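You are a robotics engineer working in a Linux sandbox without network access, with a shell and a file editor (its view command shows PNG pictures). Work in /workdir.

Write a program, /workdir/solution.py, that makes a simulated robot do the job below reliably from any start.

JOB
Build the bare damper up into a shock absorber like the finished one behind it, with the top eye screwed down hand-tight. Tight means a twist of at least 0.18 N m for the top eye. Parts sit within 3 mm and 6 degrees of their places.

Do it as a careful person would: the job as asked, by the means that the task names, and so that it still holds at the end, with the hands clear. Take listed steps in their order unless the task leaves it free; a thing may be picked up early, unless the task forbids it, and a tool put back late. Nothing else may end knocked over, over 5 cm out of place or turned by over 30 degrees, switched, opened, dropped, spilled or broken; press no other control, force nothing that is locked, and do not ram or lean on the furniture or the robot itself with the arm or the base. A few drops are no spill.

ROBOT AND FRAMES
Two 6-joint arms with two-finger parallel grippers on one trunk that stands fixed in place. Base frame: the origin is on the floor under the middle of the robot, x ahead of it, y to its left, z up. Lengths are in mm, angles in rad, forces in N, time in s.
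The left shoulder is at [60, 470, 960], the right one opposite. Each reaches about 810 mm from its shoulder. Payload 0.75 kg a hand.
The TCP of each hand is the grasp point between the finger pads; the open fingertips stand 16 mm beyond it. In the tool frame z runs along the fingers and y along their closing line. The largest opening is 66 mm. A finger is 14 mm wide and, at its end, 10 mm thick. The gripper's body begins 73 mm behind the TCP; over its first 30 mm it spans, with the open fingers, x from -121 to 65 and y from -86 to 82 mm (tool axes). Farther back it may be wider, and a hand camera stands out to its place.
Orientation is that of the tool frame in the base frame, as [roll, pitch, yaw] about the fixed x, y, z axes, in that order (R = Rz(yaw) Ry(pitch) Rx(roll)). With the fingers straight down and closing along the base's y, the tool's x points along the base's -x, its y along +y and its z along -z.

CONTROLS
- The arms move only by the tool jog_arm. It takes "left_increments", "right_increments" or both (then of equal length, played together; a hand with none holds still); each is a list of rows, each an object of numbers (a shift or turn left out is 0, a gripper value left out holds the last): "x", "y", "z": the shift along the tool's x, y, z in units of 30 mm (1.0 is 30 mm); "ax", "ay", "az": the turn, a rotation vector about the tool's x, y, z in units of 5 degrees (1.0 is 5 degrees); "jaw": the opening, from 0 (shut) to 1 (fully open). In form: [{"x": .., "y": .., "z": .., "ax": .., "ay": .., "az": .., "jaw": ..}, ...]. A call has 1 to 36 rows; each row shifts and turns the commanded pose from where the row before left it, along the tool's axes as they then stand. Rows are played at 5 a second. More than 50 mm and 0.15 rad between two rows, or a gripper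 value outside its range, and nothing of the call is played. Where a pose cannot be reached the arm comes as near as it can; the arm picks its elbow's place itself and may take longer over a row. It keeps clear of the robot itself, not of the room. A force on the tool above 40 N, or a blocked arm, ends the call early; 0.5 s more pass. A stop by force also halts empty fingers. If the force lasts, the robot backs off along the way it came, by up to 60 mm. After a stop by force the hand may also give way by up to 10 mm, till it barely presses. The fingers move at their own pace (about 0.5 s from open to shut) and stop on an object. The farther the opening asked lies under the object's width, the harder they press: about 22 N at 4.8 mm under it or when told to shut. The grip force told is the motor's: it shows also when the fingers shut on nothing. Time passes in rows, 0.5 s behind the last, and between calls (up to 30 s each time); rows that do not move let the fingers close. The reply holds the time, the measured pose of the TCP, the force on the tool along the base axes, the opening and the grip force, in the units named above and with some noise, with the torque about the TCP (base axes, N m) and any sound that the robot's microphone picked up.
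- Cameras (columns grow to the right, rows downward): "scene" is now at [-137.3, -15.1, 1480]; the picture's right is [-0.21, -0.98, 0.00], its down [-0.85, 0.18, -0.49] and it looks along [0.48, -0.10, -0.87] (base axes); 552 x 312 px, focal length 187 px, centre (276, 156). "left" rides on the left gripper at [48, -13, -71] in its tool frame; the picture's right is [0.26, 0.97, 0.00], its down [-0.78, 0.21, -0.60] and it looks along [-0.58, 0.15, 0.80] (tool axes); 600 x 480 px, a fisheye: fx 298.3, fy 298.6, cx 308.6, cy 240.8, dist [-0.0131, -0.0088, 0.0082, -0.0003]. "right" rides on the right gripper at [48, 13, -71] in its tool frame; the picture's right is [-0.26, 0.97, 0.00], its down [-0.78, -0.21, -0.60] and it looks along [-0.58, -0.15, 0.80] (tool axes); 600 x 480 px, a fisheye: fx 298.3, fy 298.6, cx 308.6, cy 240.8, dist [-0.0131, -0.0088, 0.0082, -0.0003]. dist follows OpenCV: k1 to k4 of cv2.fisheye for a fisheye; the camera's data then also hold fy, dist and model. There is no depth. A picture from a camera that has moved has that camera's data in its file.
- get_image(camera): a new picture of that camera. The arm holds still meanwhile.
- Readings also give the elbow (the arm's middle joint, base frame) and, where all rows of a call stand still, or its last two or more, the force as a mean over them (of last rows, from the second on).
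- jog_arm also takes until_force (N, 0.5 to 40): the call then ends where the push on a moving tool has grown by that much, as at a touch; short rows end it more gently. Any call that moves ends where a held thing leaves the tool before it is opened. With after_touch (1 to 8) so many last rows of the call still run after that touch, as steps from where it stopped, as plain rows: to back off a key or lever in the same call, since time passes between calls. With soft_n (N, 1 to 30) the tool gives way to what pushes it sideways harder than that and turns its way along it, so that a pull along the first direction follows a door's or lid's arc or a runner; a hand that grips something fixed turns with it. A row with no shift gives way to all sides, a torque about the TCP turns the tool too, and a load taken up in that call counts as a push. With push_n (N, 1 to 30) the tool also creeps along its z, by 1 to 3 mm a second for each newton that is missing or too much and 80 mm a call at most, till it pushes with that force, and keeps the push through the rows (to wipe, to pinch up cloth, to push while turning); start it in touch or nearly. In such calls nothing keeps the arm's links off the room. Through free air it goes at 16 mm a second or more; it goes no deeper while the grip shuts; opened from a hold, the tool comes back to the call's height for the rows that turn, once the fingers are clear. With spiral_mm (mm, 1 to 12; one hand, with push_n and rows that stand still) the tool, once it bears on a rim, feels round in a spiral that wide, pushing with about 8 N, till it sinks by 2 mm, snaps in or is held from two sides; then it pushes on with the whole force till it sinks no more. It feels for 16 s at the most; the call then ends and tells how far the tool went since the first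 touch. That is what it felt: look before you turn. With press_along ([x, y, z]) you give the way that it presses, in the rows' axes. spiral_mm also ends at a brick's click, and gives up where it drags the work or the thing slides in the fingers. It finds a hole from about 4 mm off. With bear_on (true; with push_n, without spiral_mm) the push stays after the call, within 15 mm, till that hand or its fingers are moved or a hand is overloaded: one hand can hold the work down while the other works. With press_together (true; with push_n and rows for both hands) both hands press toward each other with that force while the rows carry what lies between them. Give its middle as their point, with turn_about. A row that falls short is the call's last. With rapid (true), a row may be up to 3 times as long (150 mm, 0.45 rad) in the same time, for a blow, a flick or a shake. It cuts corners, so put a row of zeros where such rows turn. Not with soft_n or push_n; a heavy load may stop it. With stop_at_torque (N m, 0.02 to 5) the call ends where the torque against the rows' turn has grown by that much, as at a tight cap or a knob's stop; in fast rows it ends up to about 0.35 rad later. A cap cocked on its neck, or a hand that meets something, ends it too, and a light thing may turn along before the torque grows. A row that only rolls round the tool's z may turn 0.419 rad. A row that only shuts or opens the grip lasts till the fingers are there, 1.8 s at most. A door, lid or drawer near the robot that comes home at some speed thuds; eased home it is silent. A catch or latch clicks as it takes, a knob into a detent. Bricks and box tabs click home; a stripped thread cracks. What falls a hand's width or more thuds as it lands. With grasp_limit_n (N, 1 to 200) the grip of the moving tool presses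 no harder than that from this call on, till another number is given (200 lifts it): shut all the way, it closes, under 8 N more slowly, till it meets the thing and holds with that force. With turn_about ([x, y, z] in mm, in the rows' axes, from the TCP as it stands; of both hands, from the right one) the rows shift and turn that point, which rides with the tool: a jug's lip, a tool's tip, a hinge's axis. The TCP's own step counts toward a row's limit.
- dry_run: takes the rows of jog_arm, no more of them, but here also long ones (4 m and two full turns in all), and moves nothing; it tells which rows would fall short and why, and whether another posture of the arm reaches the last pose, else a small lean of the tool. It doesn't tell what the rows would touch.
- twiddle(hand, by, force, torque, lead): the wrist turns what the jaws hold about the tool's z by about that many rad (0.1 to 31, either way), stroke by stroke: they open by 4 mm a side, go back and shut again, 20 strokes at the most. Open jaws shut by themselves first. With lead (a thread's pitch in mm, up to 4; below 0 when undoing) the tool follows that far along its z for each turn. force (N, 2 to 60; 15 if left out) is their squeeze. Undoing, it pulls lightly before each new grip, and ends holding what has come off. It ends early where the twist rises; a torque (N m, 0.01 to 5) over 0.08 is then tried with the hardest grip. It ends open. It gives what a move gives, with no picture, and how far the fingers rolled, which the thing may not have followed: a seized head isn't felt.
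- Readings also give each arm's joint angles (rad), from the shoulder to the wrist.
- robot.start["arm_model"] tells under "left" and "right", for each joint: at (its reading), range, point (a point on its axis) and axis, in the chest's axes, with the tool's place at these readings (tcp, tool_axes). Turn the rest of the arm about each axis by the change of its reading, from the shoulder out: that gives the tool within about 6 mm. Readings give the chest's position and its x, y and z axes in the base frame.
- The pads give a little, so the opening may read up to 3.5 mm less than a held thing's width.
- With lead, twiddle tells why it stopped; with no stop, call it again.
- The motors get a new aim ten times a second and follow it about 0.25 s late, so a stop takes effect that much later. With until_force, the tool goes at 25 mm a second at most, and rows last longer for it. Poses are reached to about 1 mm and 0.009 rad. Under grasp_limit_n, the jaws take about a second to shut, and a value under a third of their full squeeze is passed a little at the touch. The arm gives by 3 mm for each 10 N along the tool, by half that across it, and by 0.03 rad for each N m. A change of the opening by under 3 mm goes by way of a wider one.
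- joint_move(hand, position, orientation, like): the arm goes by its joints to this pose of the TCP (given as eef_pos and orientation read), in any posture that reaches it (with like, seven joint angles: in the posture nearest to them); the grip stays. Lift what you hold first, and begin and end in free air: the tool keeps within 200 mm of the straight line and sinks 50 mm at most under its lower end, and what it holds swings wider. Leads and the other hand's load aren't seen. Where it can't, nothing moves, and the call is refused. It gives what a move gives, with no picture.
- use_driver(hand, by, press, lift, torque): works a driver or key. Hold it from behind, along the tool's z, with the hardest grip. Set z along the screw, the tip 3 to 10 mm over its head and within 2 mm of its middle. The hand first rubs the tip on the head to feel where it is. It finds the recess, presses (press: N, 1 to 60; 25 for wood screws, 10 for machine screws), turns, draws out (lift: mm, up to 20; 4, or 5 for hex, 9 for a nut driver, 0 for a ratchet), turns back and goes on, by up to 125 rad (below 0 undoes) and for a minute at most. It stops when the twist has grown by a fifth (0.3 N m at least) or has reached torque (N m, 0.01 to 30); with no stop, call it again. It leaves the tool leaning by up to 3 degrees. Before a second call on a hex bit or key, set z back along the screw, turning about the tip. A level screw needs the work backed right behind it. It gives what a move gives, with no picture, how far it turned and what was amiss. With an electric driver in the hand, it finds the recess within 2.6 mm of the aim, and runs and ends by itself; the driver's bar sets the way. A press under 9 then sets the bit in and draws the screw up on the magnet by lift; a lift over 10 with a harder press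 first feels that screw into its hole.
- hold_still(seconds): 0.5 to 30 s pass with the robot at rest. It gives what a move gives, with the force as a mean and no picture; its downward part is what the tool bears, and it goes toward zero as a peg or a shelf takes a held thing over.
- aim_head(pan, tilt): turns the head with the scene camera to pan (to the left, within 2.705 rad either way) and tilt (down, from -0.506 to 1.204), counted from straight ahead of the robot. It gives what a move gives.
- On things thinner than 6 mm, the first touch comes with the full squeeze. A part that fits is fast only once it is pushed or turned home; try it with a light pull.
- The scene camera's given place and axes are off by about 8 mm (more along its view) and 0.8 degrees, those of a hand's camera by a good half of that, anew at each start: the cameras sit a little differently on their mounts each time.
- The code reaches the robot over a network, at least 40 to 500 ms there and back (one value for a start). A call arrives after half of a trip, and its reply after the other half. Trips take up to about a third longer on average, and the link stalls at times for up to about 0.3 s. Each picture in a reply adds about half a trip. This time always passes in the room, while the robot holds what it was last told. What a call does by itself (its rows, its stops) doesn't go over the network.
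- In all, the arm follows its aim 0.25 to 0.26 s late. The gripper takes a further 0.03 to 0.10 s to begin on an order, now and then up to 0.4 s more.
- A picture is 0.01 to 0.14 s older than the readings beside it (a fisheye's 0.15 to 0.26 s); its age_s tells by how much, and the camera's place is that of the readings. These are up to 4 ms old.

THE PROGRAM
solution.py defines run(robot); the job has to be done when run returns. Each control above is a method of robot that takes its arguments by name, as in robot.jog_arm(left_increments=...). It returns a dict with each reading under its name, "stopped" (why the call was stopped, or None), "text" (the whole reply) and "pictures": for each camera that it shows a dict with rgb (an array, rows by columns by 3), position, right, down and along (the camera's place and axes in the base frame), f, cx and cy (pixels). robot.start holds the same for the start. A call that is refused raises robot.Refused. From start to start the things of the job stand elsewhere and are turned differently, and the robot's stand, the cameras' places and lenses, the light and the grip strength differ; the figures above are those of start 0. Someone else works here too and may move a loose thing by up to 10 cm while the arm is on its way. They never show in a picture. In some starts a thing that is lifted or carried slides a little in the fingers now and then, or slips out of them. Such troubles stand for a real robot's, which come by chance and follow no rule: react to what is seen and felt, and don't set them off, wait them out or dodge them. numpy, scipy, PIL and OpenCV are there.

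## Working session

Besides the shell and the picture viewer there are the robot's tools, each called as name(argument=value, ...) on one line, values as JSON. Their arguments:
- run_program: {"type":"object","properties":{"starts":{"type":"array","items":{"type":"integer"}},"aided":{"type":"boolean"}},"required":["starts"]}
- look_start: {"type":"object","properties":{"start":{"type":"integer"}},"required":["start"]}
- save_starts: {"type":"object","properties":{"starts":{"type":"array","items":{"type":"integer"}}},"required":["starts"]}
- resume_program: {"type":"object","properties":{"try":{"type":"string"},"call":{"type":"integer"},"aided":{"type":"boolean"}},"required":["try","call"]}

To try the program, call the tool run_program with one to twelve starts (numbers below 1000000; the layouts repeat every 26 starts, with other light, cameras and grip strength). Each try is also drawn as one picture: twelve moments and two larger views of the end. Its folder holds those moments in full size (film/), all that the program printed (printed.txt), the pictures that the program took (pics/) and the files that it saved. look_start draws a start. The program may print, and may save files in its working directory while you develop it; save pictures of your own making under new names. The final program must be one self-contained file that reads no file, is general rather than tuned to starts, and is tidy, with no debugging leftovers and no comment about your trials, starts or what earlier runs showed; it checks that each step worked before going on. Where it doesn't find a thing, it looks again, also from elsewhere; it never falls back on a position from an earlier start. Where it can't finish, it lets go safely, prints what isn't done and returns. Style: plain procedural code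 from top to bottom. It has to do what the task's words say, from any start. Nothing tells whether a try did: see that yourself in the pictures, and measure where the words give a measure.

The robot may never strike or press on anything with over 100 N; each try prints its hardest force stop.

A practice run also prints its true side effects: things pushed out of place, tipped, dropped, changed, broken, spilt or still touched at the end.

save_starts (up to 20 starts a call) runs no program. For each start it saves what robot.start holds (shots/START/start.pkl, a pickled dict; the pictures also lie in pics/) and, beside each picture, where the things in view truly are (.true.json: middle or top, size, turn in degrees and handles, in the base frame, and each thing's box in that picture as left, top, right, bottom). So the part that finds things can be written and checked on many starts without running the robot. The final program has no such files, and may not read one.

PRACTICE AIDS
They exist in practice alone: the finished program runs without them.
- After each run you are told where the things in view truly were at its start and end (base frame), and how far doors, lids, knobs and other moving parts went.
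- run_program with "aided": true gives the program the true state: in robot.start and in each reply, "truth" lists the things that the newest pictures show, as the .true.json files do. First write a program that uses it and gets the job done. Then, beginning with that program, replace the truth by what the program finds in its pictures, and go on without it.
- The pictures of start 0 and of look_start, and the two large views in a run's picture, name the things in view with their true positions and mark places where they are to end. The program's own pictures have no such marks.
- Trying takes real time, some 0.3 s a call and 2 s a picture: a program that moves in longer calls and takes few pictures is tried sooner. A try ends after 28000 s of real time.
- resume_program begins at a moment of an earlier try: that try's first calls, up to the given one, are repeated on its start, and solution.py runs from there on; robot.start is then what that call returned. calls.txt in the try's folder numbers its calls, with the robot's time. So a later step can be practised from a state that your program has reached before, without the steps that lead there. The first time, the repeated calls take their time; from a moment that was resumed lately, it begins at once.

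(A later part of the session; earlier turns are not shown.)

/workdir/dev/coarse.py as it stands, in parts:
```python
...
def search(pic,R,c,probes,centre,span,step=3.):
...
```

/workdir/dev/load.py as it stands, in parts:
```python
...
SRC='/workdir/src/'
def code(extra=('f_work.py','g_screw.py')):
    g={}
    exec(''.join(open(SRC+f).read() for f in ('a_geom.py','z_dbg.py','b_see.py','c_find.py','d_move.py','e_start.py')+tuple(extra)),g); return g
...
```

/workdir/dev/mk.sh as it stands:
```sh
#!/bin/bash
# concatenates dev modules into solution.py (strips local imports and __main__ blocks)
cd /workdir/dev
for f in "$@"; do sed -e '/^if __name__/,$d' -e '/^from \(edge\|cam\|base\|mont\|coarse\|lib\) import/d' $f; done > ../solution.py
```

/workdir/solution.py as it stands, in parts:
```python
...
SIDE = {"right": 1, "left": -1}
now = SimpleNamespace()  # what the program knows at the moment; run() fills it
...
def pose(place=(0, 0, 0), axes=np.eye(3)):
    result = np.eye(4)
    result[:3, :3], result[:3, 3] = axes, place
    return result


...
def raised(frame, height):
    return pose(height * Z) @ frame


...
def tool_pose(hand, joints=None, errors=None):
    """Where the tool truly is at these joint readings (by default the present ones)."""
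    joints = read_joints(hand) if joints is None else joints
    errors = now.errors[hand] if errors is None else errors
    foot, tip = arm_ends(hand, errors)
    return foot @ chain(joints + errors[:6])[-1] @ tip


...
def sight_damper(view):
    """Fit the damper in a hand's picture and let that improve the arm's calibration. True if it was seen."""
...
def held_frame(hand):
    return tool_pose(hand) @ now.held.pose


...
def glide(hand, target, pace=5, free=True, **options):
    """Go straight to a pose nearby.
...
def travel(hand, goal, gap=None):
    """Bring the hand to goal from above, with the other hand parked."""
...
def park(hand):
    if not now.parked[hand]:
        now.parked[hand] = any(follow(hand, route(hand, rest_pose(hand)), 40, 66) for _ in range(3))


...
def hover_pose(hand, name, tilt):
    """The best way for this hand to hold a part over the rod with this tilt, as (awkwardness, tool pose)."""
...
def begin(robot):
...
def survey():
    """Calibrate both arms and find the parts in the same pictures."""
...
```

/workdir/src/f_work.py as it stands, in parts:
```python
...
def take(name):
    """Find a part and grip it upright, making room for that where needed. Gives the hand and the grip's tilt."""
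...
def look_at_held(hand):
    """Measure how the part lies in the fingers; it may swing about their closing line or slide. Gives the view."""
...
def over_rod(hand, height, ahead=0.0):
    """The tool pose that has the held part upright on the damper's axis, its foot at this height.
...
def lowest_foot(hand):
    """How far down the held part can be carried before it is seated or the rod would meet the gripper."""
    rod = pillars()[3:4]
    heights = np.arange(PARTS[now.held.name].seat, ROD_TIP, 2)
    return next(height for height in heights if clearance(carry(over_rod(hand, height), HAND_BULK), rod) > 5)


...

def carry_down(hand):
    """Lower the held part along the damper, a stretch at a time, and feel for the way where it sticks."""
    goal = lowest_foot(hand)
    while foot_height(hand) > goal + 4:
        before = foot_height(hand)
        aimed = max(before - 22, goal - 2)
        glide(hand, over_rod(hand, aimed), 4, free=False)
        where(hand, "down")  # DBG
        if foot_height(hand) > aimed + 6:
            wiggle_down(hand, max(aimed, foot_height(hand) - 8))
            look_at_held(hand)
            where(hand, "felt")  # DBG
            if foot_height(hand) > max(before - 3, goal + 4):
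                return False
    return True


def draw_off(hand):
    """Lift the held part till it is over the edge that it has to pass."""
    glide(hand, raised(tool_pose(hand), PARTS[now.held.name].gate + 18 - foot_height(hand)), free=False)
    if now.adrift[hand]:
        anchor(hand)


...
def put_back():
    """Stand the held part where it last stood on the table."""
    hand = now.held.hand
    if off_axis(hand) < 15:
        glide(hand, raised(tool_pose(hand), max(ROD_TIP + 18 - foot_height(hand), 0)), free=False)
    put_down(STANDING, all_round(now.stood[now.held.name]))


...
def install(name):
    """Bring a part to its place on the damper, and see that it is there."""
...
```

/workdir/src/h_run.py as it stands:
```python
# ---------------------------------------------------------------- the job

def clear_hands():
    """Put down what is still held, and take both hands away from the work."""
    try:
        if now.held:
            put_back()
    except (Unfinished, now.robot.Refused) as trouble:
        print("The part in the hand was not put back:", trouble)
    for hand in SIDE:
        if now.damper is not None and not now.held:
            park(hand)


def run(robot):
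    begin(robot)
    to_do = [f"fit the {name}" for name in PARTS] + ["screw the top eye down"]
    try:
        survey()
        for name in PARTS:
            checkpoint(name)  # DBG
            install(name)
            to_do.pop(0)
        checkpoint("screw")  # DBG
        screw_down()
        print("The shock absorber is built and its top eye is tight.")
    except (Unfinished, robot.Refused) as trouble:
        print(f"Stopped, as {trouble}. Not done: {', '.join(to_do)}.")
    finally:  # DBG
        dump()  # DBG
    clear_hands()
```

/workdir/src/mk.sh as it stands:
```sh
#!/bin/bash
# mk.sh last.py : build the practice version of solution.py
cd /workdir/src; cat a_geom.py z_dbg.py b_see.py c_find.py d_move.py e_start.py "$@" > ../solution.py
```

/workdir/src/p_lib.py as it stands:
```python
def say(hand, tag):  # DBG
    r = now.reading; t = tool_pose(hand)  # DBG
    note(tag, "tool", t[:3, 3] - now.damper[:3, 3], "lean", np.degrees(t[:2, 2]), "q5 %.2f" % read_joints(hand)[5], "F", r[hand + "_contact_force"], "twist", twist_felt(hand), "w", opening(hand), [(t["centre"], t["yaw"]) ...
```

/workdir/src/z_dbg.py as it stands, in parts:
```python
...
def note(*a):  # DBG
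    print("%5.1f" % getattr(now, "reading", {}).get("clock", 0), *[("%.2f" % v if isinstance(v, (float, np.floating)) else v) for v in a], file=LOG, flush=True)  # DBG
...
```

```bash
cd /workdir; grep -v "truth\|head: spring\|candidate" runs/045_start25/log.txt | sed -n '/^344.4/,/checkpoint cap/p' | cut -c1-170; grep -c "felt" runs/0[234]*/log.txt | grep -v ":0"
```

```text
344.4 came down to -2.39
345.8 gripped spring 48.00 29.80
345.8   route right 1050 35.07
357.6 picture 33 right
357.6 in hand spring [ 0.86 -0.04  0.17  0.25  0.09 -1.7 ] [55.4  -0.44 75.18] 0.63 48.00
357.6 damper right 0.32 [-0.71  0.42  0.33  0.04 -0.06  0.07]
361.9     down foot [ -4.42  -1.78 186.1 ] tip [-0.54  0.23] F [-0.36 -1.94  0.4 ]
364.7     down foot [ -5.52  -1.87 162.35] tip [-1.01  0.08] F [ 0.05 -0.64  0.5 ]
367.4     down foot [ -4.74  -2.17 137.73] tip [-0.85  0.14] F [-0.45 -2.47  1.5 ]
370.1     down foot [ -4.5   -1.02 112.52] tip [-1.11  0.13] F [-0.06  0.64  0.2 ]
372.9     down foot [-3.42 -1.1  89.66] tip [-1.08 -0.15] F [ 0.8  -0.42  0.7 ]
375.5     down foot [-3.71 -0.57 66.11] tip [-0.64  0.19] F [0.95 0.33 0.9 ]
378.1     down foot [-1.24 -3.06 61.87] tip [ 0.14 -0.18] F [-2.99  2.36 15.7 ]
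386.0 picture 34 right
386.0 in hand spring [ 1.43 -1.94  3.93 -1.15 -0.71  4.53] [54.67  0.47 70.73] 0.48 48.00
386.0     felt foot [-0.1  -2.63 61.63] tip [-0.27  0.12] F [-1.68  1.82 17.8 ]
390.0     down foot [ 0.93 -3.66 61.41] tip [ 0.55 -0.39] F [-2.31 -1.37 15.9 ]
397.9 picture 35 right
397.9 in hand spring [ 0.47 -2.61  1.26 -1.62 -0.24  2.1 ] [55.32  2.27 68.51] 0.46 48.50
397.9     felt foot [ 0.04 -2.23 62.09] tip [-0.34  0.52] F [-2.54  8.92 20.6 ]
405.5 picture 36 right
405.5 in hand spring [-0.71  0.92  0.01  0.49  0.54 -2.16] [54.47  1.99 69.26] 0.62 48.60
405.5 damper right 0.45 [-1.03 -1.13 -1.86 -0.16  0.25 -0.  ]
410.1     down foot [ -3.73  -0.47 125.85] tip [-0.81  0.29] F [-0.7 -2.4  0.5]
412.9     down foot [ -4.12  -0.54 101.38] tip [-1.01  0.19] F [0.15 0.61 0.5 ]
415.6     down foot [-3.78 -1.65 76.14] tip [-1.14 -0.06] F [1.05 0.17 0.  ]
418.5     down foot [-2.24 -2.47 62.55] tip [0.2  0.13] F [-1.79  5.9  13.2 ]
426.4 picture 37 right
426.4 in hand spring [ 1.29 -1.65  1.5  -1.2  -0.79  3.34] [55.02  2.51 66.8 ] 0.47 48.50
426.4     felt foot [-0.02 -3.16 62.24] tip [-0.49 -0.26] F [-2.28 -0.5  16.9 ]
430.6     down foot [ 1.3  -2.95 62.04] tip [0.63 0.06] F [-2.7   3.31 16.3 ]
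438.5 picture 38 right
438.5 in hand spring [ 0.7  -1.58  3.47 -1.15 -0.37  0.92] [53.82  3.17 63.17] 0.46 48.60
438.5     felt foot [ 0.4  -3.61 62.87] tip [-0.15 -0.06] F [-1.06  4.4  18.4 ]
446.1 picture 39 right
446.1 in hand spring [ 0.28  2.15  0.48  1.78 -0.28  0.76] [52.68  1.34 63.69] 0.60 48.30
446.1 damper right 0.46 [-0.25 -0.44 -1.01 -0.1   0.19 -0.04]
451.1   route right 1050 40.15
462.4 picture 40 right
462.4 in hand spring [ 0.19 -0.06 -0.09 -0.09 -0.05  2.36] [52.87  1.26 63.63] 0.68 48.30
469.3 === plan spring 2.29 right 40.00 60.00
469.3   route right 900 36.18
473.1 picture 41 right
473.1 close look spring [ 0.58  0.92  0.29 -0.   -0.   -5.65] 0.71
477.0 came down to 4.58
477.0 picture 42 right
477.0 close look spring [0.12 0.75 0.74 0.   0.   4.31] 0.68
480.9 came down to -0.31
482.9 came down to -0.38
484.7 gripped spring 48.20 29.70
484.7   route right 1050 31.08
495.8 picture 43 right
495.8 in hand spring [ 0.18 -0.51 -0.28  0.11  0.24 -5.84] [58.81  0.22 76.75] 0.62 48.20
495.8 damper right 0.00 [0. 0. 0. 0. 0. 0.]
499.4     down foot [ -7.83  -2.22 185.33] tip [-1.13  0.06] F [ -0.   -12.51  -0.9 ]
502.7     down foot [ -6.06  -0.25 161.62] tip [-1.16  0.32] F [-0.47 -1.38  0.7 ]
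505.4     down foot [ -5.63  -1.4  137.41] tip [-1.08  0.32] F [0.26 0.55 0.  ]
508.0     down foot [ -4.75  -1.6  113.54] tip [-1.21  0.18] F [-0.24 -1.05  0.9 ]
510.9     down foot [-3.44  0.2  90.02] tip [-0.91  0.03] F [-0.1  -0.66  0.9 ]
513.5     down foot [-3.71 -0.32 65.87] tip [-0.99 -0.1 ] F [ 0.15 -1.34  1.4 ]
516.0     down foot [-2.66 -2.06 62.34] tip [ 0.2 -0.1] F [-1.7  -0.52 15.6 ]
523.9 picture 44 right
523.9 in hand spring [ 1.77 -3.03  1.4  -1.74 -0.95 -0.22] [60.48  1.37 73.55] 0.49 48.30
523.9     felt foot [-0.92 -3.4  63.13] tip [-0.91  0.04] F [-3.65  0.69 19.6 ]
531.8 picture 45 right
531.8 in hand spring [0.04 0.71 0.18 0.44 0.02 0.39] [60.04  0.8  73.71] 0.61 48.00
531.8 damper right 0.00 [0. 0. 0. 0. 0. 0.]
536.0     down foot [ -4.88  -1.45 131.33] tip [-1.04 -0.03] F [ 0.65 -1.68  0.8 ]
538.8     down foot [ -3.07  -0.11 108.98] tip [-0.96  0.13] F [ 0.6 -1.4 -0.2]
541.4     down foot [-4.18  0.2  86.61] tip [-0.9   0.02] F [ 0.94 -2.14  0.2 ]
544.1     down foot [-4.1  -0.47 63.77] tip [-1.01 -0.07] F [ 0.58 -0.91  1.8 ]
546.4     down foot [-2.66 -2.32 61.82] tip [ 0.08 -0.07] F [-2.14  1.13 14.4 ]
554.4 picture 46 right
554.4 in hand spring [ 1.08 -2.2   1.9  -1.32 -0.62  1.78] [60.49  1.75 70.79] 0.49 48.20
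554.4     felt foot [ 0.03 -2.76 62.09] tip [-0.52 -0.02] F [-2.53  6.22 18.3 ]
562.2 picture 47 right
562.2 in hand spring [ 0.44  0.94  0.05  0.6  -0.16 -1.81] [60.23  0.76 70.98] 0.62 48.20
562.2 damper right 0.00 [0. 0. 0. 0. 0. 0.]
566.4     down foot [ -5.29  -0.6  131.41] tip [-0.99  0.24] F [0.34 1.71 0.  ]
569.1     down foot [ -2.91  -0.58 109.14] tip [-0.77  0.23] F [0.5  0.02 1.  ]
571.8     down foot [-3.28 -0.15 86.86] tip [-0.86  0.06] F [ 0.66 -1.32  1.1 ]
574.4     down foot [-3.35  0.04 63.81] tip [-0.9  0.1] F [0.46 2.37 0.4 ]
576.7     down foot [-2.44 -1.82 62.35] tip [ 0.09 -0.05] F [-1.75  3.78 12.4 ]
584.6 picture 48 right
584.6 in hand spring [ 0.56 -2.36  1.12 -1.45 -0.37 -0.74] [60.94  2.17 68.82] 0.47 48.40
584.6     felt foot [-0.48 -2.62 62.17] tip [-0.18  0.21] F [-3.  -0.5 19.2]
592.5 picture 49 right
592.5 in hand spring [ 0.29  1.21  0.11  0.74 -0.14 -1.32] [60.48  1.06 69.15] 0.61 48.10
592.5 damper right 0.00 [0. 0. 0. 0. 0. 0.]
596.6     down foot [ -5.12   0.86 131.09] tip [-0.82  0.51] F [ 0.21  5.35 -0.9 ]
599.4     down foot [ -3.3   -0.05 108.79] tip [-0.84  0.2 ] F [1.44 2.05 0.  ]
602.1     down foot [-5.1  -0.92 86.37] tip [-1.06 -0.11] F [ 0.02 -1.    0.2 ]
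604.8     down foot [-4.53  2.73 62.37] tip [-1.16  0.21] F [ 1.01  2.6  -0.3 ]
607.1     down foot [-3.03 -0.03 52.52] tip [-0.81 -0.04] F [0.55 2.81 5.6 ]
612.2   route right 1000 43.84
622.0 picture 50 right
622.0 damper right 0.79 [ 0.67 -0.16  0.06 -0.15 -0.02  0.02]
622.0 seat spring [  0.97  -0.85  52.83   0.3   -0.17 -20.24] 0.72
622.0 seat spring [  0.96  -0.76  53.05   0.19  -0.06 -10.43] 0.72
622.0 checkpoint cap call 211
runs/025_start0/log.txt:2
runs/025_start2/log.txt:1
runs/025_start6/log.txt:3
runs/028_start27/log.txt:1
runs/028_start33/log.txt:1
runs/028_start44/log.txt:1
runs/032_start0/log.txt:1
runs/032_start23/log.txt:1
runs/038_start24/log.txt:1
runs/040_start140/log.txt:1
runs/044_start140/log.txt:1
runs/045_start21/log.txt:1
runs/045_start25/log.txt:7
```

View /workdir/runs/045_start25/film.png

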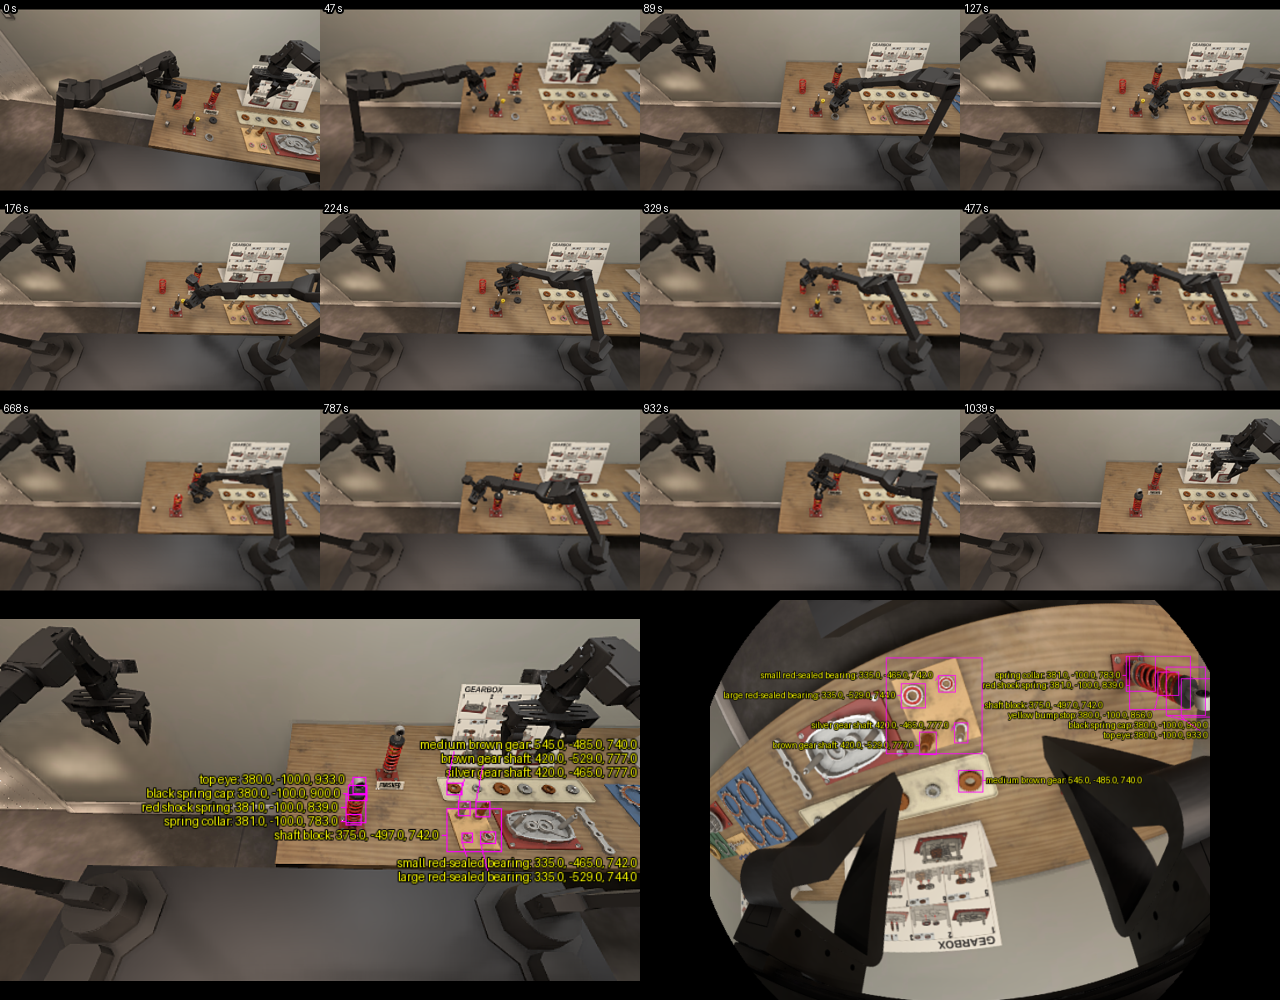

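```bash
cd /workdir; for f in $(grep -l "felt" runs/0[234]*/log.txt | grep -v 045_start25); do echo "== $f"; grep -v "truth\|head: spring\|candidate\|picture" $f | grep -B3 -A1 "felt" | cut -c1-140; done; echo; python3 - <<'E'
import glob,re,numpy as np
# last stretches of the spring, over all logs
n=0; ys=[]
for f in sorted(glob.glob('/workdir/runs/0[234]*/log.txt')):
    part=None; prev=None
    for l in open(f):
        m=re.search(r'gripped (\w+)',l)
        if m: part=m.group(1)
        m=re.search(r'=== plan spring \S+ \S+ (\S+)',l)
        if m: tilt=float(m.group(1))
        m=re.search(r'down foot \[\s*(\S+)\s+(\S+)\s+(\S+?)\s*\]',l)
        if m and part=='spring':
            v=[float(x) for x in m.groups()]
            if prev and 62.5<prev[2]<78 and v[2]<prev[2]: ys.append((tilt,*prev,v[2]))
            prev=v
ys=np.array(ys); print(len(ys)); 
for t in sorted(set(ys[:,0])):
    r=ys[ys[:,0]==t]; print(t,len(r),'x %.1f+-%.1f y %.1f+-%.1f'%(r[:,1].mean(),r[:,1].std(),r[:,2].mean(),r[:,2].std()),'stuck',(r[:,4]>58).sum())
E
```

```text
== runs/025_start0/log.txt
313.0     seen foot [ -1.85  -0.63 178.62] tip [-0.35 -0.2 ] F [ 4.42 -0.15  1.5 ]
316.1     down foot [ -0.23   0.12 167.01] tip [-0.07  0.27] F [-3.05 -0.09 17.1 ]
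324.0 in hand cap [-0.1   0.09 -0.01  0.2   0.3  -0.  ] [ 1.08  0.1  18.38] 0.75 49.80
324.0     felt foot [ -0.74   0.6  165.6 ] tip [0.5  0.26] F [-15.27  -0.79  18.6 ]
327.5     down foot [ -0.95  -0.22 166.15] tip [0.19 0.07] F [-18.68  -0.19   7.7 ]
335.4 in hand cap [-0.28  0.18  0.04  0.33  0.42  0.  ] [ 1.41  0.07 18.34] 0.75 49.80
335.4     felt foot [ -0.91   0.29 166.33] tip [-0.65 -0.01] F [-15.77  -0.16  16.9 ]
340.2 in hand cap [-0.04  0.02  0.07  0.08  0.08 -0.  ] [ 1.45  0.06 18.27] 0.79 49.80
== runs/025_start2/log.txt
186.9     down foot [ -0.91   0.08 143.97] tip [ 0.48 -0.01] F [-2.26  0.83  7.9 ]
189.5     down foot [ -0.48   0.97 129.78] tip [0.37 0.21] F [-7.65  0.11 10.3 ]
197.1 in hand bump stop [-0.35 -0.58  0.52 -2.    0.89 -0.03] [ 9.03  0.06 21.06] 0.55 24.90
197.1     felt foot [ -1.34   0.62 119.07] tip [-2.5  -0.06] F [-9.64  0.9   6.6 ]
201.9   route right 975 34.63
== runs/025_start6/log.txt
144.9     seen foot [ -1.8   -0.09 105.39] tip [0.01 0.12] F [-0.66 -0.14  2.2 ]
147.2     down foot [-0.58 -0.64 98.18] tip [0.06 0.05] F [-10.48  -0.19   9.4 ]
154.8 in hand collar [-0.31 -0.19  0.09 -0.05  0.15  0.01] [ 6.25  0.08 15.96] 0.60 49.80
154.8     felt foot [ 0.07 -0.14 98.01] tip [ 0.29 -0.08] F [-22.49  -0.05  20.1 ]
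157.5     down foot [-0.25 -0.11 98.3 ] tip [ 0.12 -0.06] F [-21.38   0.33  10.5 ]
165.1 in hand collar [-0.06 -0.04  0.02 -0.02  0.04  0.01] [ 6.3   0.08 15.91] 0.60 49.80
165.1     felt foot [ 0.65 -0.8  98.72] tip [ 0.37 -0.02] F [-26.25   0.08  20.3 ]
169.5 in hand collar [ 0.06  0.09 -0.07  0.16 -0.06  0.02] [ 6.23  0.12 16.01] 0.58 49.80
--
183.8     seen foot [ -1.32   0.19 104.01] tip [-0.76  0.22] F [-6.33 -0.58  1.7 ]
186.4     down foot [ 0.15 -0.7  99.49] tip [-0.2  -0.04] F [-8.65  0.89 16.1 ]
194.1 in hand collar [-0.19 -0.01  0.22  0.11 -0.08  0.  ] [ 6.38  0.16 15.66] 0.47 49.80
194.1     felt foot [-0.23  0.21 85.98] tip [0.23 0.21] F [-12.07   0.19   9.2 ]
199.8   route right 975 34.07
== runs/028_start27/log.txt
245.1     seen foot [ -1.08   0.36 178.76] tip [-0.34 -0.23] F [-3.67  0.31  0.7 ]
248.2     down foot [ -0.74   0.35 163.91] tip [ 0.28 -0.17] F [-9.62  0.76  9.1 ]
255.9 in hand bump stop [-0.52 -0.52  0.36 -3.78  3.83  0.06] [ 8.51 -0.07 20.95] 0.59 24.50
255.9     felt foot [ -1.48   0.4  158.67] tip [-5.35  0.7 ] F [-10.08   1.07  11.9 ]
260.0     down foot [ -0.51   0.16 136.94] tip [-0.13 -0.02] F [ 8.87 -0.97  0.2 ]
== runs/028_start33/log.txt
250.5     down foot [-3.31 -1.5  67.34] tip [-0.64 -0.18] F [1.5  0.49 0.3 ]
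252.8     down foot [ 3.77 -0.66 61.62] tip [ 0.96 -0.01] F [ 0.2 -0.1 18.1]
260.5 in hand spring [ 1.44  0.57  5.    0.2   0.09 -2.29] [ 4.28 -0.34 89.88] 0.39 48.70
260.5     felt foot [-1.68 -0.94 53.12] tip [-0.12 -0.11] F [-1.92 -0.44  8.6 ]
265.8   route right 975 36.84
== runs/028_start44/log.txt
264.1     down foot [ -0.69  -0.41 164.36] tip [-0.16 -0.09] F [-6.88  0.94  0.5 ]
266.6     down foot [ -0.46  -0.31 150.8 ] tip [ 0.07 -0.12] F [-4.1  -0.39 10.2 ]
274.5 in hand bump stop [ 0.11  1.4   0.79  5.09 -0.47  0.02] [ 8.88  0.14 23.4 ] 0.48 24.60
274.5     felt foot [ -2.12  -0.31 141.55] tip [-5.13  0.78] F [-2.09 -0.34  8.8 ]
279.3     down foot [ -1.49   0.4  119.74] tip [-0.32 -0.07] F [ 9.44  0.05 -2.4 ]
== runs/032_start0/log.txt
409.1     down foot [-0.51 -0.48 63.63] tip [0.05 0.06] F [ 2.27 -0.7  14.1 ]
411.5     down foot [ 4.88 -1.06 63.64] tip [ 1.3  -0.07] F [ 5.28 -0.18 10.  ]
419.3 in hand spring [ 0.49 -1.15  2.41 -0.17  0.19 -3.9 ] [ 2.29  0.56 96.41] 0.37 48.50
419.3     felt foot [-2.02  0.13 53.62] tip [-0.03  0.16] F [-0.86 -0.59 12.2 ]
425.0   route left 975 35.89
== runs/032_start23/log.txt
536.5     seen foot [ -1.03   0.61 182.94] tip [-6.5  -0.03] F [ 3.04 -0.17  1.9 ]
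540.5     down foot [ -0.19   0.39 167.4 ] tip [-0.43  0.15] F [ 7.12 -0.57 -0.4 ]
548.2 in hand cap [-0.03 -0.1  -0.1   0.03  0.54 -0.03] [ 4.99 -0.16 25.83] 0.75 49.40
548.2     felt foot [ -0.01   0.21 163.55] tip [0.62 0.4 ] F [6.64 0.47 0.4 ]
553.4   route right 875 36.80
== runs/038_start24/log.txt
345.2     down foot [ -0.45   0.19 161.98] tip [ 0.28 -0.07] F [-9.82  1.23  2.1 ]
347.8     down foot [ -0.27   0.38 146.4 ] tip [ 0.51 -0.09] F [-5.43 -0.9  10.8 ]
355.4 in hand bump stop [-0.91  0.46  0.56  2.33  4.24  0.04] [ 7.55 -0.01 20.21] 0.49 24.60
355.4     felt foot [ -1.94   0.88 138.57] tip [-4.83  0.75] F [-9.49  1.01  8.9 ]
358.8     down foot [ -0.34   0.16 117.51] tip [-0.13 -0.19] F [ 1.47 -0.25  8.7 ]
== runs/040_start140/log.txt
125.3     seen foot [ -1.15  -0.07 107.45] tip [-4.72  0.4 ] F [-4.61 -0.32  1.  ]
128.3     down foot [-0.03 -0.06 94.49] tip [0.09 0.11] F [ 1.26 -0.99  1.3 ]
135.9 in hand collar [-0.74  0.23  2.07 -0.2  -2.38 -0.04] [ 7.06  0.17 14.62] 0.49 49.90
135.9     felt foot [-0.13 -0.02 94.97] tip [3.07 0.55] F [-2.68  0.51  2.3 ]
137.7     down foot [-1.47  0.28 88.94] tip [-0.32 -0.12] F [-13.32  -0.29   1.6 ]
== runs/044_start140/log.txt
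349.8     down foot [ -0.71   0.25 127.13] tip [ 0.54 -0.02] F [-6.   -0.71  8.6 ]
352.1     down foot [ -0.84  -0.01 121.24] tip [0.19 0.03] F [-11.7    0.68  13.6 ]
359.7 in hand bump stop [-1.05 -0.16  0.67 -0.4   4.4   0.07] [ 8.29 -0.14 19.71] 0.52 24.80
359.7     felt foot [ -1.43   0.03 118.33] tip [-4.25  0.46] F [-25.24   0.27  15.6 ]
364.9   route right 975 34.16
== runs/045_start21/log.txt
292.2     down foot [ -0.64   0.69 158.49] tip [-1.79 -0.12] F [-10.81   0.79   1.7 ]
296.1     down foot [ -0.32   0.34 149.07] tip [-0.76 -0.05] F [4.69 0.9  4.3 ]
304.1 in hand bump stop [ 0.   -0.09  0.35  0.21 -0.11  0.02] [ 4.74  0.05 23.48] 0.57 24.70
304.1     felt foot [ -0.47   1.21 140.37] tip [0.21 0.  ] F [ 1.01  0.68 -0.2 ]
308.1     down foot [ -0.59   1.16 117.81] tip [-1.22  0.01] F [-2.19 -0.02  5.4 ]

40
0.0 8 x -2.1+-1.1 y -0.4+-0.7 stuck 1
12.0 11 x -1.1+-1.5 y 0.0+-0.8 stuck 0
22.0 6 x -2.1+-0.7 y -0.3+-0.6 stuck 0
32.0 6 x -1.5+-0.8 y -0.7+-1.0 stuck 0
40.0 9 x -3.3+-0.7 y -0.7+-0.8 stuck 6
```

```bash
cd /workdir/src; grep -n "def carry_down" -A18 f_work.py; python3 - <<'E'
def sub(f,a,b):
    s=open(f).read(); assert s.count(a)==1,(f,a,s.count(a)); open(f,'w').write(s.replace(a,b))
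s=open('f_work.py').read()
old=s[s.index('def carry_down'):s.index('def draw_off')].replace('def carry_down','def old_carry_down')
open('p_spr.py','w').write('\n\n'+old+'''
real_wiggle, count = wiggle_down, [0]


def wiggle_down(*a, **k):
    count[0] += 1
    return real_wiggle(*a, **k)


def run(robot):
    begin(robot)
    try:
        survey()
        install("collar"); install("bump stop")
        hand, tilt = take("spring"); out = []
        for k in range(10):
            if k % 2 == 0: travel(hand, hover_pose(hand, "spring", tilt)[1])
            else: glide(hand, over_rod(hand, 212), 10)
            sight_damper(look_at_held(hand))
            count[0] = 0; new = k % 4 in (1, 2); note("TRIAL", "new" if new else "old")
            ok = (carry_down if new else old_carry_down)(hand)
            out.append(("new" if new else "old") + (":ok" if ok else ":FAIL") + str(count[0]))
            draw_off(hand); glide(hand, raised(tool_pose(hand), 55), 10)
        print(hand, round(np.degrees(tilt)), *sorted(out))
        put_back()
    except Unfinished as e:
        print("FAILED", e)
    for hand in SIDE: park(hand)
''')
sub('f_work.py','''    """Lower the held part along the damper, a stretch at a time, and feel for the way where it sticks."""
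    goal = lowest_foot(hand)
''','''    """Lower the held part along the damper's axis, a stretch at a time, and feel for the way where it sticks."""
    goal, allowance = lowest_foot(hand), np.zeros(3)
''')
sub('f_work.py','''        glide(hand, over_rod(hand, aimed), 4, free=False)
''','''        glide(hand, pose(allowance) @ over_rod(hand, aimed), 4, free=False)
        allowance -= 0.4 * (held_frame(hand) - now.damper)[:3, 3] * [1, 1, 0]
''')
E
./mk.sh f_work.py g_screw.py p_lib.py h_run.py p_spr.py; python3 -m py_compile ../solution.py
```

```text
326:def carry_down(hand):
327-    """Lower the held part along the damper, a stretch at a time, and feel for the way where it sticks."""
328-    goal = lowest_foot(hand)
329-    while foot_height(hand) > goal + 4:
330-        before = foot_height(hand)
331-        aimed = max(before - 22, goal - 2)
332-        glide(hand, over_rod(hand, aimed), 4, free=False)
333-        where(hand, "down")  # DBG
334-        if foot_height(hand) > aimed + 6:
335-            wiggle_down(hand, max(aimed, foot_height(hand) - 8))
336-            look_at_held(hand)
337-            where(hand, "felt")  # DBG
338-            if foot_height(hand) > max(before - 3, goal + 4):
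339-                return False
340-    return True
341-
342-
343-def draw_off(hand):
344-    """Lift the held part till it is over the edge that it has to pass."""
```

run_program(starts=[25,129,12,21,7,0], aided=true)

```text
start 25: the program ran to its end; ended at 582 s after 195 calls; force stops 0; side effects: none; picture: runs/046_start25/film.png
truly, at the start (base frame, mm): spring collar middle [349.0, -223.0, 739.0], turned 43.0 degrees; yellow bump stop middle [471.0, -155.0, 741.0], turned 156.0 degrees; red shock spring middle [563.0, -11.0, 787.0], turned -92.0 degrees; black spring cap middle [481.0, -259.0, 739.0], turned 104.0 degrees; top eye middle [391.0, 45.0, 754.0], turned -22.0 degrees; silver gear shaft middle [420.0, -465.0, 777.0], turned 90.0 degrees; brown gear shaft middle [420.0, -529.0, 777.0], turned 90.0 degrees; small red-sealed bearing middle [335.0, -465.0, 742.0], turned 90.0 degrees; shaft block middle [375.0, -497.0, 742.0], turned -90.0 degrees; large red-sealed bearing middle [335.0, -529.0, 744.0], turned 90.0 degrees; medium brown gear middle [545.0, -485.0, 740.0], turned -120.0 degrees
truly, at the end (base frame, mm): spring collar middle [380.0, -100.0, 783.0], turned 46.0 degrees; yellow bump stop middle [380.0, -100.0, 856.0], turned -170.0 degrees; red shock spring middle [563.0, -9.0, 787.0], turned -86.0 degrees; black spring cap middle [481.0, -259.0, 739.0], turned 104.0 degrees; top eye middle [391.0, 45.0, 754.0], turned -22.0 degrees; silver gear shaft middle [420.0, -465.0, 777.0], turned 90.0 degrees; brown gear shaft middle [420.0, -529.0, 777.0], turned 90.0 degrees; small red-sealed bearing middle [335.0, -465.0, 742.0], turned 90.0 degrees; large red-sealed bearing middle [335.0, -529.0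, 744.0], turned 90.0 degrees; shaft block middle [375.0, -497.0, 742.0], turned -90.0 degrees; medium brown gear middle [545.0, -485.0, 740.0], turned -120.0 degrees; small silver gear middle [545.0, -570.0, 740.0], turned 70.0 degrees
right 40 new:ok0 new:ok0 new:ok0 new:ok0 new:ok0 old:ok0 old:ok0 old:ok0 old:ok0 old:ok0

start 129: the program ran to its end; ended at 229 s after 77 calls; force stops 0; side effects: none; picture: runs/046_start129/film.png
truly, at the start (base frame, mm): spring collar middle [349.0, -223.0, 739.0], turned 43.0 degrees; yellow bump stop middle [472.0, -154.0, 741.0], turned 156.0 degrees; red shock spring middle [563.0, -10.0, 787.0], turned -91.0 degrees; black spring cap middle [481.0, -259.0, 739.0], turned 104.0 degrees; top eye middle [391.0, 45.0, 754.0], turned -22.0 degrees; silver gear shaft middle [420.0, -465.0, 777.0], turned 90.0 degrees; small red-sealed bearing middle [335.0, -465.0, 742.0], turned 90.0 degrees; brown gear shaft middle [420.0, -529.0, 777.0], turned 90.0 degrees
truly, at the end (base frame, mm): spring collar middle [380.0, -100.0, 783.0], turned 41.0 degrees; yellow bump stop middle [380.0, -100.0, 856.0], turned -166.0 degrees; red shock spring middle [555.0, -15.0, 787.0], turned -91.0 degrees; black spring cap middle [481.0, -259.0, 739.0], turned 104.0 degrees; top eye middle [391.0, 45.0, 754.0], turned -22.0 degrees; silver gear shaft middle [420.0, -465.0, 777.0], turned 90.0 degrees; brown gear shaft middle [420.0, -529.0, 777.0], turned 90.0 degrees; small red-sealed bearing middle [335.0, -465.0, 742.0], turned 90.0 degrees; large red-sealed bearing middle [335.0, -529.0, 744.0], turned 90.0 degrees; shaft block middle [375.0, -497.0, 742.0], turned -90.0 degrees; medium brown gear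 middle [545.0, -485.0, 740.0], turned -120.0 degrees; small silver gear middle [545.0, -570.0, 740.0], turned 70.0 degrees
FAILED the spring has left the fingers

start 12: the program ran to its end; ended at 647 s after 238 calls; force stops 0; side effects: none; picture: runs/046_start12/film.png
truly, at the start (base frame, mm): spring collar middle [558.0, -139.0, 739.0], turned 63.0 degrees; yellow bump stop middle [431.0, -298.0, 741.0], turned 6.0 degrees; red shock spring middle [560.0, 40.0, 787.0], turned -116.0 degrees; black spring cap middle [355.0, -379.0, 739.0], turned -55.0 degrees; top eye middle [341.0, -166.0, 754.0], turned 6.0 degrees; silver gear shaft middle [470.0, -515.0, 777.0], turned 90.0 degrees; small red-sealed bearing middle [385.0, -515.0, 742.0], turned 90.0 degrees; brown gear shaft middle [470.0, -579.0, 777.0], turned 90.0 degrees; shaft block middle [425.0, -547.0, 742.0], turned -90.0 degrees
truly, at the end (base frame, mm): spring collar middle [430.0, -149.0, 783.0], turned 63.0 degrees; yellow bump stop middle [430.0, -150.0, 856.0], turned 26.0 degrees; red shock spring middle [560.0, 39.0, 787.0], turned -109.0 degrees; black spring cap middle [355.0, -379.0, 739.0], turned -55.0 degrees; top eye middle [341.0, -166.0, 754.0], turned 6.0 degrees; silver gear shaft middle [470.0, -515.0, 777.0], turned 90.0 degrees; small red-sealed bearing middle [385.0, -515.0, 742.0], turned 90.0 degrees; brown gear shaft middle [470.0, -579.0, 777.0], turned 90.0 degrees; large red-sealed bearing middle [385.0, -579.0, 744.0], turned 90.0 degrees; shaft block middle [425.0, -547.0, 742.0], turned -90.0 degrees
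right 40 new:FAIL2 new:ok0 new:ok0 new:ok0 new:ok0 old:FAIL2 old:FAIL2 old:ok0 old:ok0 old:ok0

start 21: the program ran to its end; ended at 635 s after 208 calls; force stops 0; side effects: none; picture: runs/046_start21/film.png
truly, at the start (base frame, mm): spring collar middle [353.0, 41.0, 739.0], turned 175.0 degrees; yellow bump stop middle [364.0, -184.0, 741.0], turned -158.0 degrees; red shock spring middle [505.0, 23.0, 787.0], turned -150.0 degrees; black spring cap middle [359.0, -253.0, 739.0], turned 38.0 degrees; top eye middle [441.0, 50.0, 754.0], turned -80.0 degrees; silver gear shaft middle [470.0, -465.0, 777.0], turned 90.0 degrees; small red-sealed bearing middle [385.0, -465.0, 742.0], turned 90.0 degrees; shaft block middle [425.0, -497.0, 742.0], turned -90.0 degrees; brown gear shaft middle [470.0, -529.0, 777.0], turned 90.0 degrees; large red-sealed bearing middle [385.0, -529.0, 744.0], turned 90.0 degrees
truly, at the end (base frame, mm): spring collar middle [430.0, -101.0, 783.0], turned 157.0 degrees; yellow bump stop middle [430.0, -100.0, 856.0], turned 153.0 degrees; red shock spring middle [503.0, 23.0, 787.0], turned -156.0 degrees; black spring cap middle [359.0, -253.0, 739.0], turned 38.0 degrees; top eye middle [441.0, 50.0, 754.0], turned -80.0 degrees; silver gear shaft middle [470.0, -465.0, 777.0], turned 90.0 degrees; small red-sealed bearing middle [385.0, -465.0, 742.0], turned 90.0 degrees; brown gear shaft middle [470.0, -529.0, 777.0], turned 90.0 degrees; large red-sealed bearing middle [385.0, -529.0, 744.0], turned 90.0 degrees; shaft block middle [425.0, -497.0, 742.0], turned -90.0 degrees
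right 32 new:ok0 new:ok0 new:ok0 new:ok0 new:ok1 old:ok0 old:ok0 old:ok0 old:ok0 old:ok1

start 7: the program ran to its end; ended at 584 s after 202 calls; force stops 0; side effects: none; picture: runs/046_start7/film.png
truly, at the start (base frame, mm): spring collar middle [415.0, -23.0, 739.0], turned -84.0 degrees; yellow bump stop middle [509.0, -17.0, 741.0], turned 31.0 degrees; red shock spring middle [331.0, -225.0, 787.0], turned -141.0 degrees; black spring cap middle [328.0, -334.0, 739.0], turned 22.0 degrees; top eye middle [414.0, 50.0, 754.0], turned -130.0 degrees; silver gear shaft middle [370.0, -465.0, 777.0], turned 90.0 degrees
truly, at the end (base frame, mm): spring collar middle [330.0, -100.0, 783.0], turned -103.0 degrees; yellow bump stop middle [330.0, -100.0, 856.0], turned 0.0 degrees; red shock spring middle [330.0, -225.0, 787.0], turned -137.0 degrees; black spring cap middle [328.0, -334.0, 739.0], turned 22.0 degrees; top eye middle [414.0, 50.0, 754.0], turned -130.0 degrees; silver gear shaft middle [370.0, -465.0, 777.0], turned 90.0 degrees; brown gear shaft middle [370.0, -529.0, 777.0], turned 90.0 degrees; small red-sealed bearing middle [285.0, -465.0, 742.0], turned 90.0 degrees; shaft block middle [325.0, -497.0, 742.0], turned -90.0 degrees; large red-sealed bearing middle [285.0, -529.0, 744.0], turned 90.0 degrees; medium brown gear middle [495.0, -485.0, 740.0], turned -120.0 degrees; small silver gear middle [495.0, -570.0, 740.0], turned 70.0 degrees
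right 0 new:ok0 new:ok0 new:ok0 new:ok0 new:ok0 old:ok0 old:ok0 old:ok0 old:ok0 old:ok0

start 0: the program ran to its end; ended at 535 s after 174 calls; force stops 3, the hardest at 44 N; side effects: none; picture: runs/046_start0/film.png
truly, at the start (base frame, mm): spring collar middle [508.0, -10.0, 739.0], turned -177.0 degrees; yellow bump stop middle [397.0, -9.0, 741.0], turned 54.0 degrees; red shock spring middle [327.0, 158.0, 787.0], turned -143.0 degrees; black spring cap middle [264.0, 64.0, 739.0], turned -39.0 degrees; top eye middle [473.0, 217.0, 754.0], turned -169.0 degrees
truly, at the end (base frame, mm): spring collar middle [375.0, 92.0, 783.0], turned -136.0 degrees; yellow bump stop middle [374.0, 92.0, 856.0], turned 54.0 degrees; red shock spring middle [255.0, 168.0, 755.0], turned 71.0 degrees; black spring cap middle [264.0, 64.0, 739.0], turned -39.0 degrees; top eye middle [473.0, 217.0, 754.0], turned -169.0 degrees; silver gear shaft middle [661.0, -138.0, 777.0], turned 135.0 degrees; small red-sealed bearing middle [601.0, -198.0, 742.0], turned 135.0 degrees; shaft block middle [652.0, -192.0, 742.0], turned -45.0 degrees
FAILED the spring has left the fingers
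```

```bash
cd /workdir; grep -v "truth\|head: spring\|candidate\|picture" runs/046_start0/log.txt | sed -n '/plan spring/,$p' | cut -c1-230
```

```text
212.6 === plan spring 0.52 left 0.00 -97.68
212.6   route left 875 48.20
220.0 close look spring [  0.34   0.84   2.33   0.     0.   -10.48] 0.58
223.6 came down to -0.14
223.6 close look spring [  0.    -0.4   -0.83   0.     0.   -37.32] 0.51
230.1 came down to 2.42
231.9 came down to 0.89
233.3 gripped spring 48.80 22.40
233.3   route left 1050 35.79
240.5 in hand spring [  2.08  -2.13 -26.82   0.3   -1.4    3.55] [  5.1   -2.71 123.4 ] 0.58 48.30
240.5 damper left 0.81 [-0.55  0.75 -0.13  0.01  0.3   0.02]
240.5 TRIAL old
244.5     down foot [  0.76   1.13 160.95] tip [-0.06  0.05] F [-1.96  0.47 -0.7 ]
247.5     down foot [ -0.78   1.31 134.4 ] tip [-0.46  0.11] F [17.4   0.66  1.1 ]
250.3     down foot [  0.38   1.08 111.15] tip [0.05 0.04] F [12.1   0.39 -1.  ]
253.5     down foot [-0.84  1.09 84.44] tip [-0.23  0.07] F [0.4  0.32 0.3 ]
256.3     down foot [-0.75  0.89 57.48] tip [-0.34  0.07] F [0.96 0.36 0.4 ]
258.3     down foot [ 3.8  -0.76 54.11] tip [ 0.63 -0.07] F [ 5.13  0.64 12.8 ]
270.4 in hand spring [-2.17 -2.77  0.3  -1.39  1.08  3.22] [  8.49  -1.73 123.17] 0.62 48.30
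270.4 damper left 0.79 [ 0.27  0.28  0.23 -0.1   0.21 -0.09]
270.4 TRIAL new
274.6     down foot [ -1.27  -2.46 185.49] tip [-0.52 -0.25] F [16.15  0.34  1.2 ]
277.5     down foot [  0.4    1.01 158.68] tip [-0.26  0.02] F [16.63 -0.31  0.5 ]
280.5     down foot [  0.87   2.12 132.91] tip [-0.17  0.23] F [14.36 -0.49 -0.7 ]
283.1     down foot [ -0.29  -1.4  109.75] tip [0.13 0.17] F [15.06 -0.44 -1.3 ]
286.7     down foot [-0.61 -2.19 84.61] tip [ 0.01 -0.22] F [ 1.93 -1.13  1.  ]
289.3     down foot [ 0.39  0.18 59.74] tip [0.09 0.04] F [1.12 0.23 1.2 ]
291.3     down foot [ 2.55  0.49 54.83] tip [0.51 0.09] F [-1.81 -0.43 10.2 ]
301.1   route left 1100 54.25
305.6 in hand spring [-1.22 -2.01  0.15 -0.99  0.61  1.54] [ 10.82  -1.47 122.98] 0.63 48.30
305.6 damper left 0.80 [-0.23  0.35 -0.33  0.03  0.01 -0.1 ]
305.6 TRIAL new
309.3     down foot [ -0.25   0.15 154.03] tip [-0.34  0.01] F [15.01  1.24 -1.1 ]
311.9     down foot [  0.08   0.02 129.33] tip [-0.22 -0.01] F [13.17 -1.28 -0.5 ]
314.3     down foot [ -0.02   1.26 108.52] tip [0.14 0.17] F [10.51  0.73 -2.1 ]
317.5     down foot [-0.7  -0.13 84.48] tip [ 0.11 -0.07] F [1.67 0.43 0.6 ]
320.3     down foot [ 0.99 -1.49 61.22] tip [ 0.34 -0.12] F [1.05 0.95 0.5 ]
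322.3     down foot [ 3.46 -1.89 54.36] tip [ 0.91 -0.2 ] F [ 6.66  0.95 11.2 ]
333.7 in hand spring [-1.82 -2.14  0.09 -1.15  0.94  1.6 ] [ 13.54  -0.8  122.8 ] 0.63 48.50
333.7 damper left 0.80 [ 0.03  0.21  0.06  0.01  0.25 -0.02]
333.7 TRIAL old
337.4     down foot [ -0.    -0.52 185.15] tip [-0.2   0.15] F [15.07  0.63  0.4 ]
340.2     down foot [ -0.34  -0.49 158.97] tip [-0.15  0.16] F [15.49 -0.08 -0.4 ]
343.0     down foot [ -0.08  -0.58 134.76] tip [0.14 0.12] F [12.01 -0.04 -0.2 ]
346.4     down foot [ -2.13  -1.41 107.62] tip [-0.34 -0.  ] F [-0.45  0.24  0.7 ]
349.2     down foot [-1.26 -2.24 80.07] tip [-0.3  -0.13] F [-0.09  0.2   0.7 ]
352.0     down foot [-1.74 -1.31 54.19] tip [-0.19 -0.15] F [1.6  1.02 3.4 ]
361.8   route left 1100 53.63
366.7 in hand spring [-0.28  1.62 -2.59  1.41 -0.14  1.51] [ 12.41   0.2  125.48] 0.61 48.20
366.7 damper left 0.81 [-0.11  1.1  -0.71  0.12 -0.   -0.11]
366.7 TRIAL old
370.4     down foot [  0.42  -3.02 145.79] tip [-0.11  0.04] F [16.84 -0.15  0.4 ]
373.2     down foot [ -0.1   -3.01 122.29] tip [0.06 0.02] F [13.88 -0.4  -0.9 ]
376.6     down foot [-3.33 -2.35 91.9 ] tip [-0.75 -0.  ] F [-5.98  0.97 -1.9 ]
379.8     down foot [-1.45 -1.39 63.32] tip [-0.33  0.16] F [2.09 0.47 1.6 ]
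382.1     down foot [ 5.37 -1.62 54.92] tip [1.11 0.1 ] F [ 5.71  0.44 12.4 ]
393.9 in hand spring [-3.23 -4.56  0.29 -2.32  1.7   3.25] [ 17.95   0.74 124.96] 0.62 48.20
393.9 damper left 0.81 [ 0.78 -0.05  0.21 -0.02  0.04 -0.04]
393.9 TRIAL new
398.0     down foot [  0.24  -0.38 184.16] tip [-0.07  0.1 ] F [16.56 -0.83  1.  ]
400.8     down foot [ -0.59  -0.32 157.08] tip [-0.07  0.1 ] F [14.34 -0.68  0.8 ]
403.6     down foot [ -1.03  -0.97 131.99] tip [ 0.03 -0.02] F [ 9.1  -0.75 -0.3 ]
407.0     down foot [ -1.94  -0.39 103.29] tip [-0.5  -0.14] F [1.19 0.18 0.7 ]
409.8     down foot [-0.16 -0.25 75.09] tip [-0.55 -0.06] F [1.54 0.93 1.  ]
412.6     down foot [ 3.65 -0.09 54.36] tip [ 0.48 -0.07] F [ 5.26 -0.04 11.6 ]
422.6   route left 1100 50.81
427.4 in hand spring [-4.14 -5.99 -1.7  -2.82  2.07  3.56] [ 25.36   0.97 125.99] 0.64 48.20
427.4 damper left 0.80 [-0.46  0.18 -0.21  0.01  0.01 -0.14]
427.4 TRIAL new
431.7     down foot [  7.73  -0.39 194.6 ] tip [ 3.29 -0.41] F [ 7.56  0.43 13.7 ]
439.6 in hand spring [-2.57 -2.17  3.34 -0.97  1.3   2.02] [ 28.08   1.72 122.19] 0.64 48.20
439.6     felt foot [-14.13   0.41 173.43] tip [-4.27  0.98] F [-12.23   0.18  -5.9 ]
443.0     down foot [ -3.35  -3.71 146.97] tip [-0.1  -0.27] F [12.85 -0.84 -0.7 ]
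446.4     down foot [ -2.9   -0.08 119.04] tip [-0.26 -0.16] F [-2.   -0.68 -1.4 ]
449.1     down foot [-2.15  0.99 93.21] tip [-0.41  0.08] F [ 1.31 -0.3   0.7 ]
451.7     down foot [-2.34  0.87 63.63] tip [-0.47  0.07] F [3.08 0.43 0.3 ]
454.1     down foot [ 5.12 -0.02 53.83] tip [ 0.9  -0.08] F [ 0.9  -0.48 10.7 ]
465.9 in hand spring [-4.52 -5.32  0.47 -2.7   2.32  1.05] [ 34.87   1.92 120.48] 0.64 48.20
465.9 damper left 0.81 [0.81 1.29 0.25 0.01 0.27 0.2 ]
465.9 TRIAL old
470.2     down foot [ -2.36  -0.6  185.04] tip [-0.33  0.02] F [10.92  0.17  0.5 ]
473.0     down foot [ -2.15  -0.77 161.46] tip [ 0.01 -0.05] F [ 9.87  1.55 -0.7 ]
476.2     down foot [ -1.23  -0.8  134.2 ] tip [-0.03  0.15] F [1.4 1.7 0.4]
479.0     down foot [ -2.76  -2.6  105.79] tip [-0.47 -0.15] F [-1.41 -0.13 -0.6 ]
481.8     down foot [-1.15 -1.17 78.6 ] tip [-0.15  0.13] F [ 0.72 -0.85  1.  ]
484.8     down foot [-0.63 -1.43 54.48] tip [0.02 0.08] F [4.19 0.7  5.2 ]
494.8   route left 1100 51.66
500.7 in hand spring [ 0.08  0.16  0.12  0.17 -0.07  1.27] [ 34.67   1.96 120.4 ] 0.70 48.20
500.7 damper left 0.00 [0. 0. 0. 0. 0. 0.]
500.7 TRIAL old
504.5     down foot [ -2.55   1.36 152.11] tip [-0.42  0.22] F [13.06 -0.04 -0.2 ]
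507.9     down foot [ -2.34  -1.12 127.08] tip [-0.17 -0.08] F [-3.28  0.15  3.4 ]
510.5     down foot [  2.83  -1.88 110.97] tip [ 1.14 -0.25] F [-1.96 -0.31 11.1 ]
513.3     down foot [ 12.03  -2.65 102.39] tip [ 2.87 -0.21] F [ 1.32  0.33 14.5 ]
521.1 in hand spring [0. 0. 0. 0. 0. 0.] [ 34.67   1.96 120.4 ] 0.30 48.40
521.1     felt foot [-9.44 -1.94 89.15] tip [-1.55 -0.01] F [-10.58  -1.58  12.5 ]
524.7     down foot [13.45 -1.64 80.26] tip [ 2.76 -0.1 ] F [ 2.99  0.64 15.7 ]
530.7   jog left {} stopped in row 26 (left hand): the held thing left the tool; the commanded pose is now the measured one {}
530.7   route left 975 35.06
532.2   jog left {} stopped in row 3 (left hand): the force on the tool passed its limit at 43 N (the readings are from after the stop); the commanded pose is now the measured one {'stops so far': '1, the hardest at 43 N'}
532.2   route left 975 35.20
533.6   jog left {} stopped in row 3 (left hand): the force on the tool passed its limit at 44 N (the readings are from after the stop); the commanded pose is now the measured one {'stops so far': '2, the hardest at 44 N'}
533.6   route left 975 35.27
535.1   jog left {} stopped in row 3 (left hand): the force on the tool passed its limit at 43 N (the readings are from after the stop); the commanded pose is now the measured one {'stops so far': '3, the hardest at 44 N'}
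```

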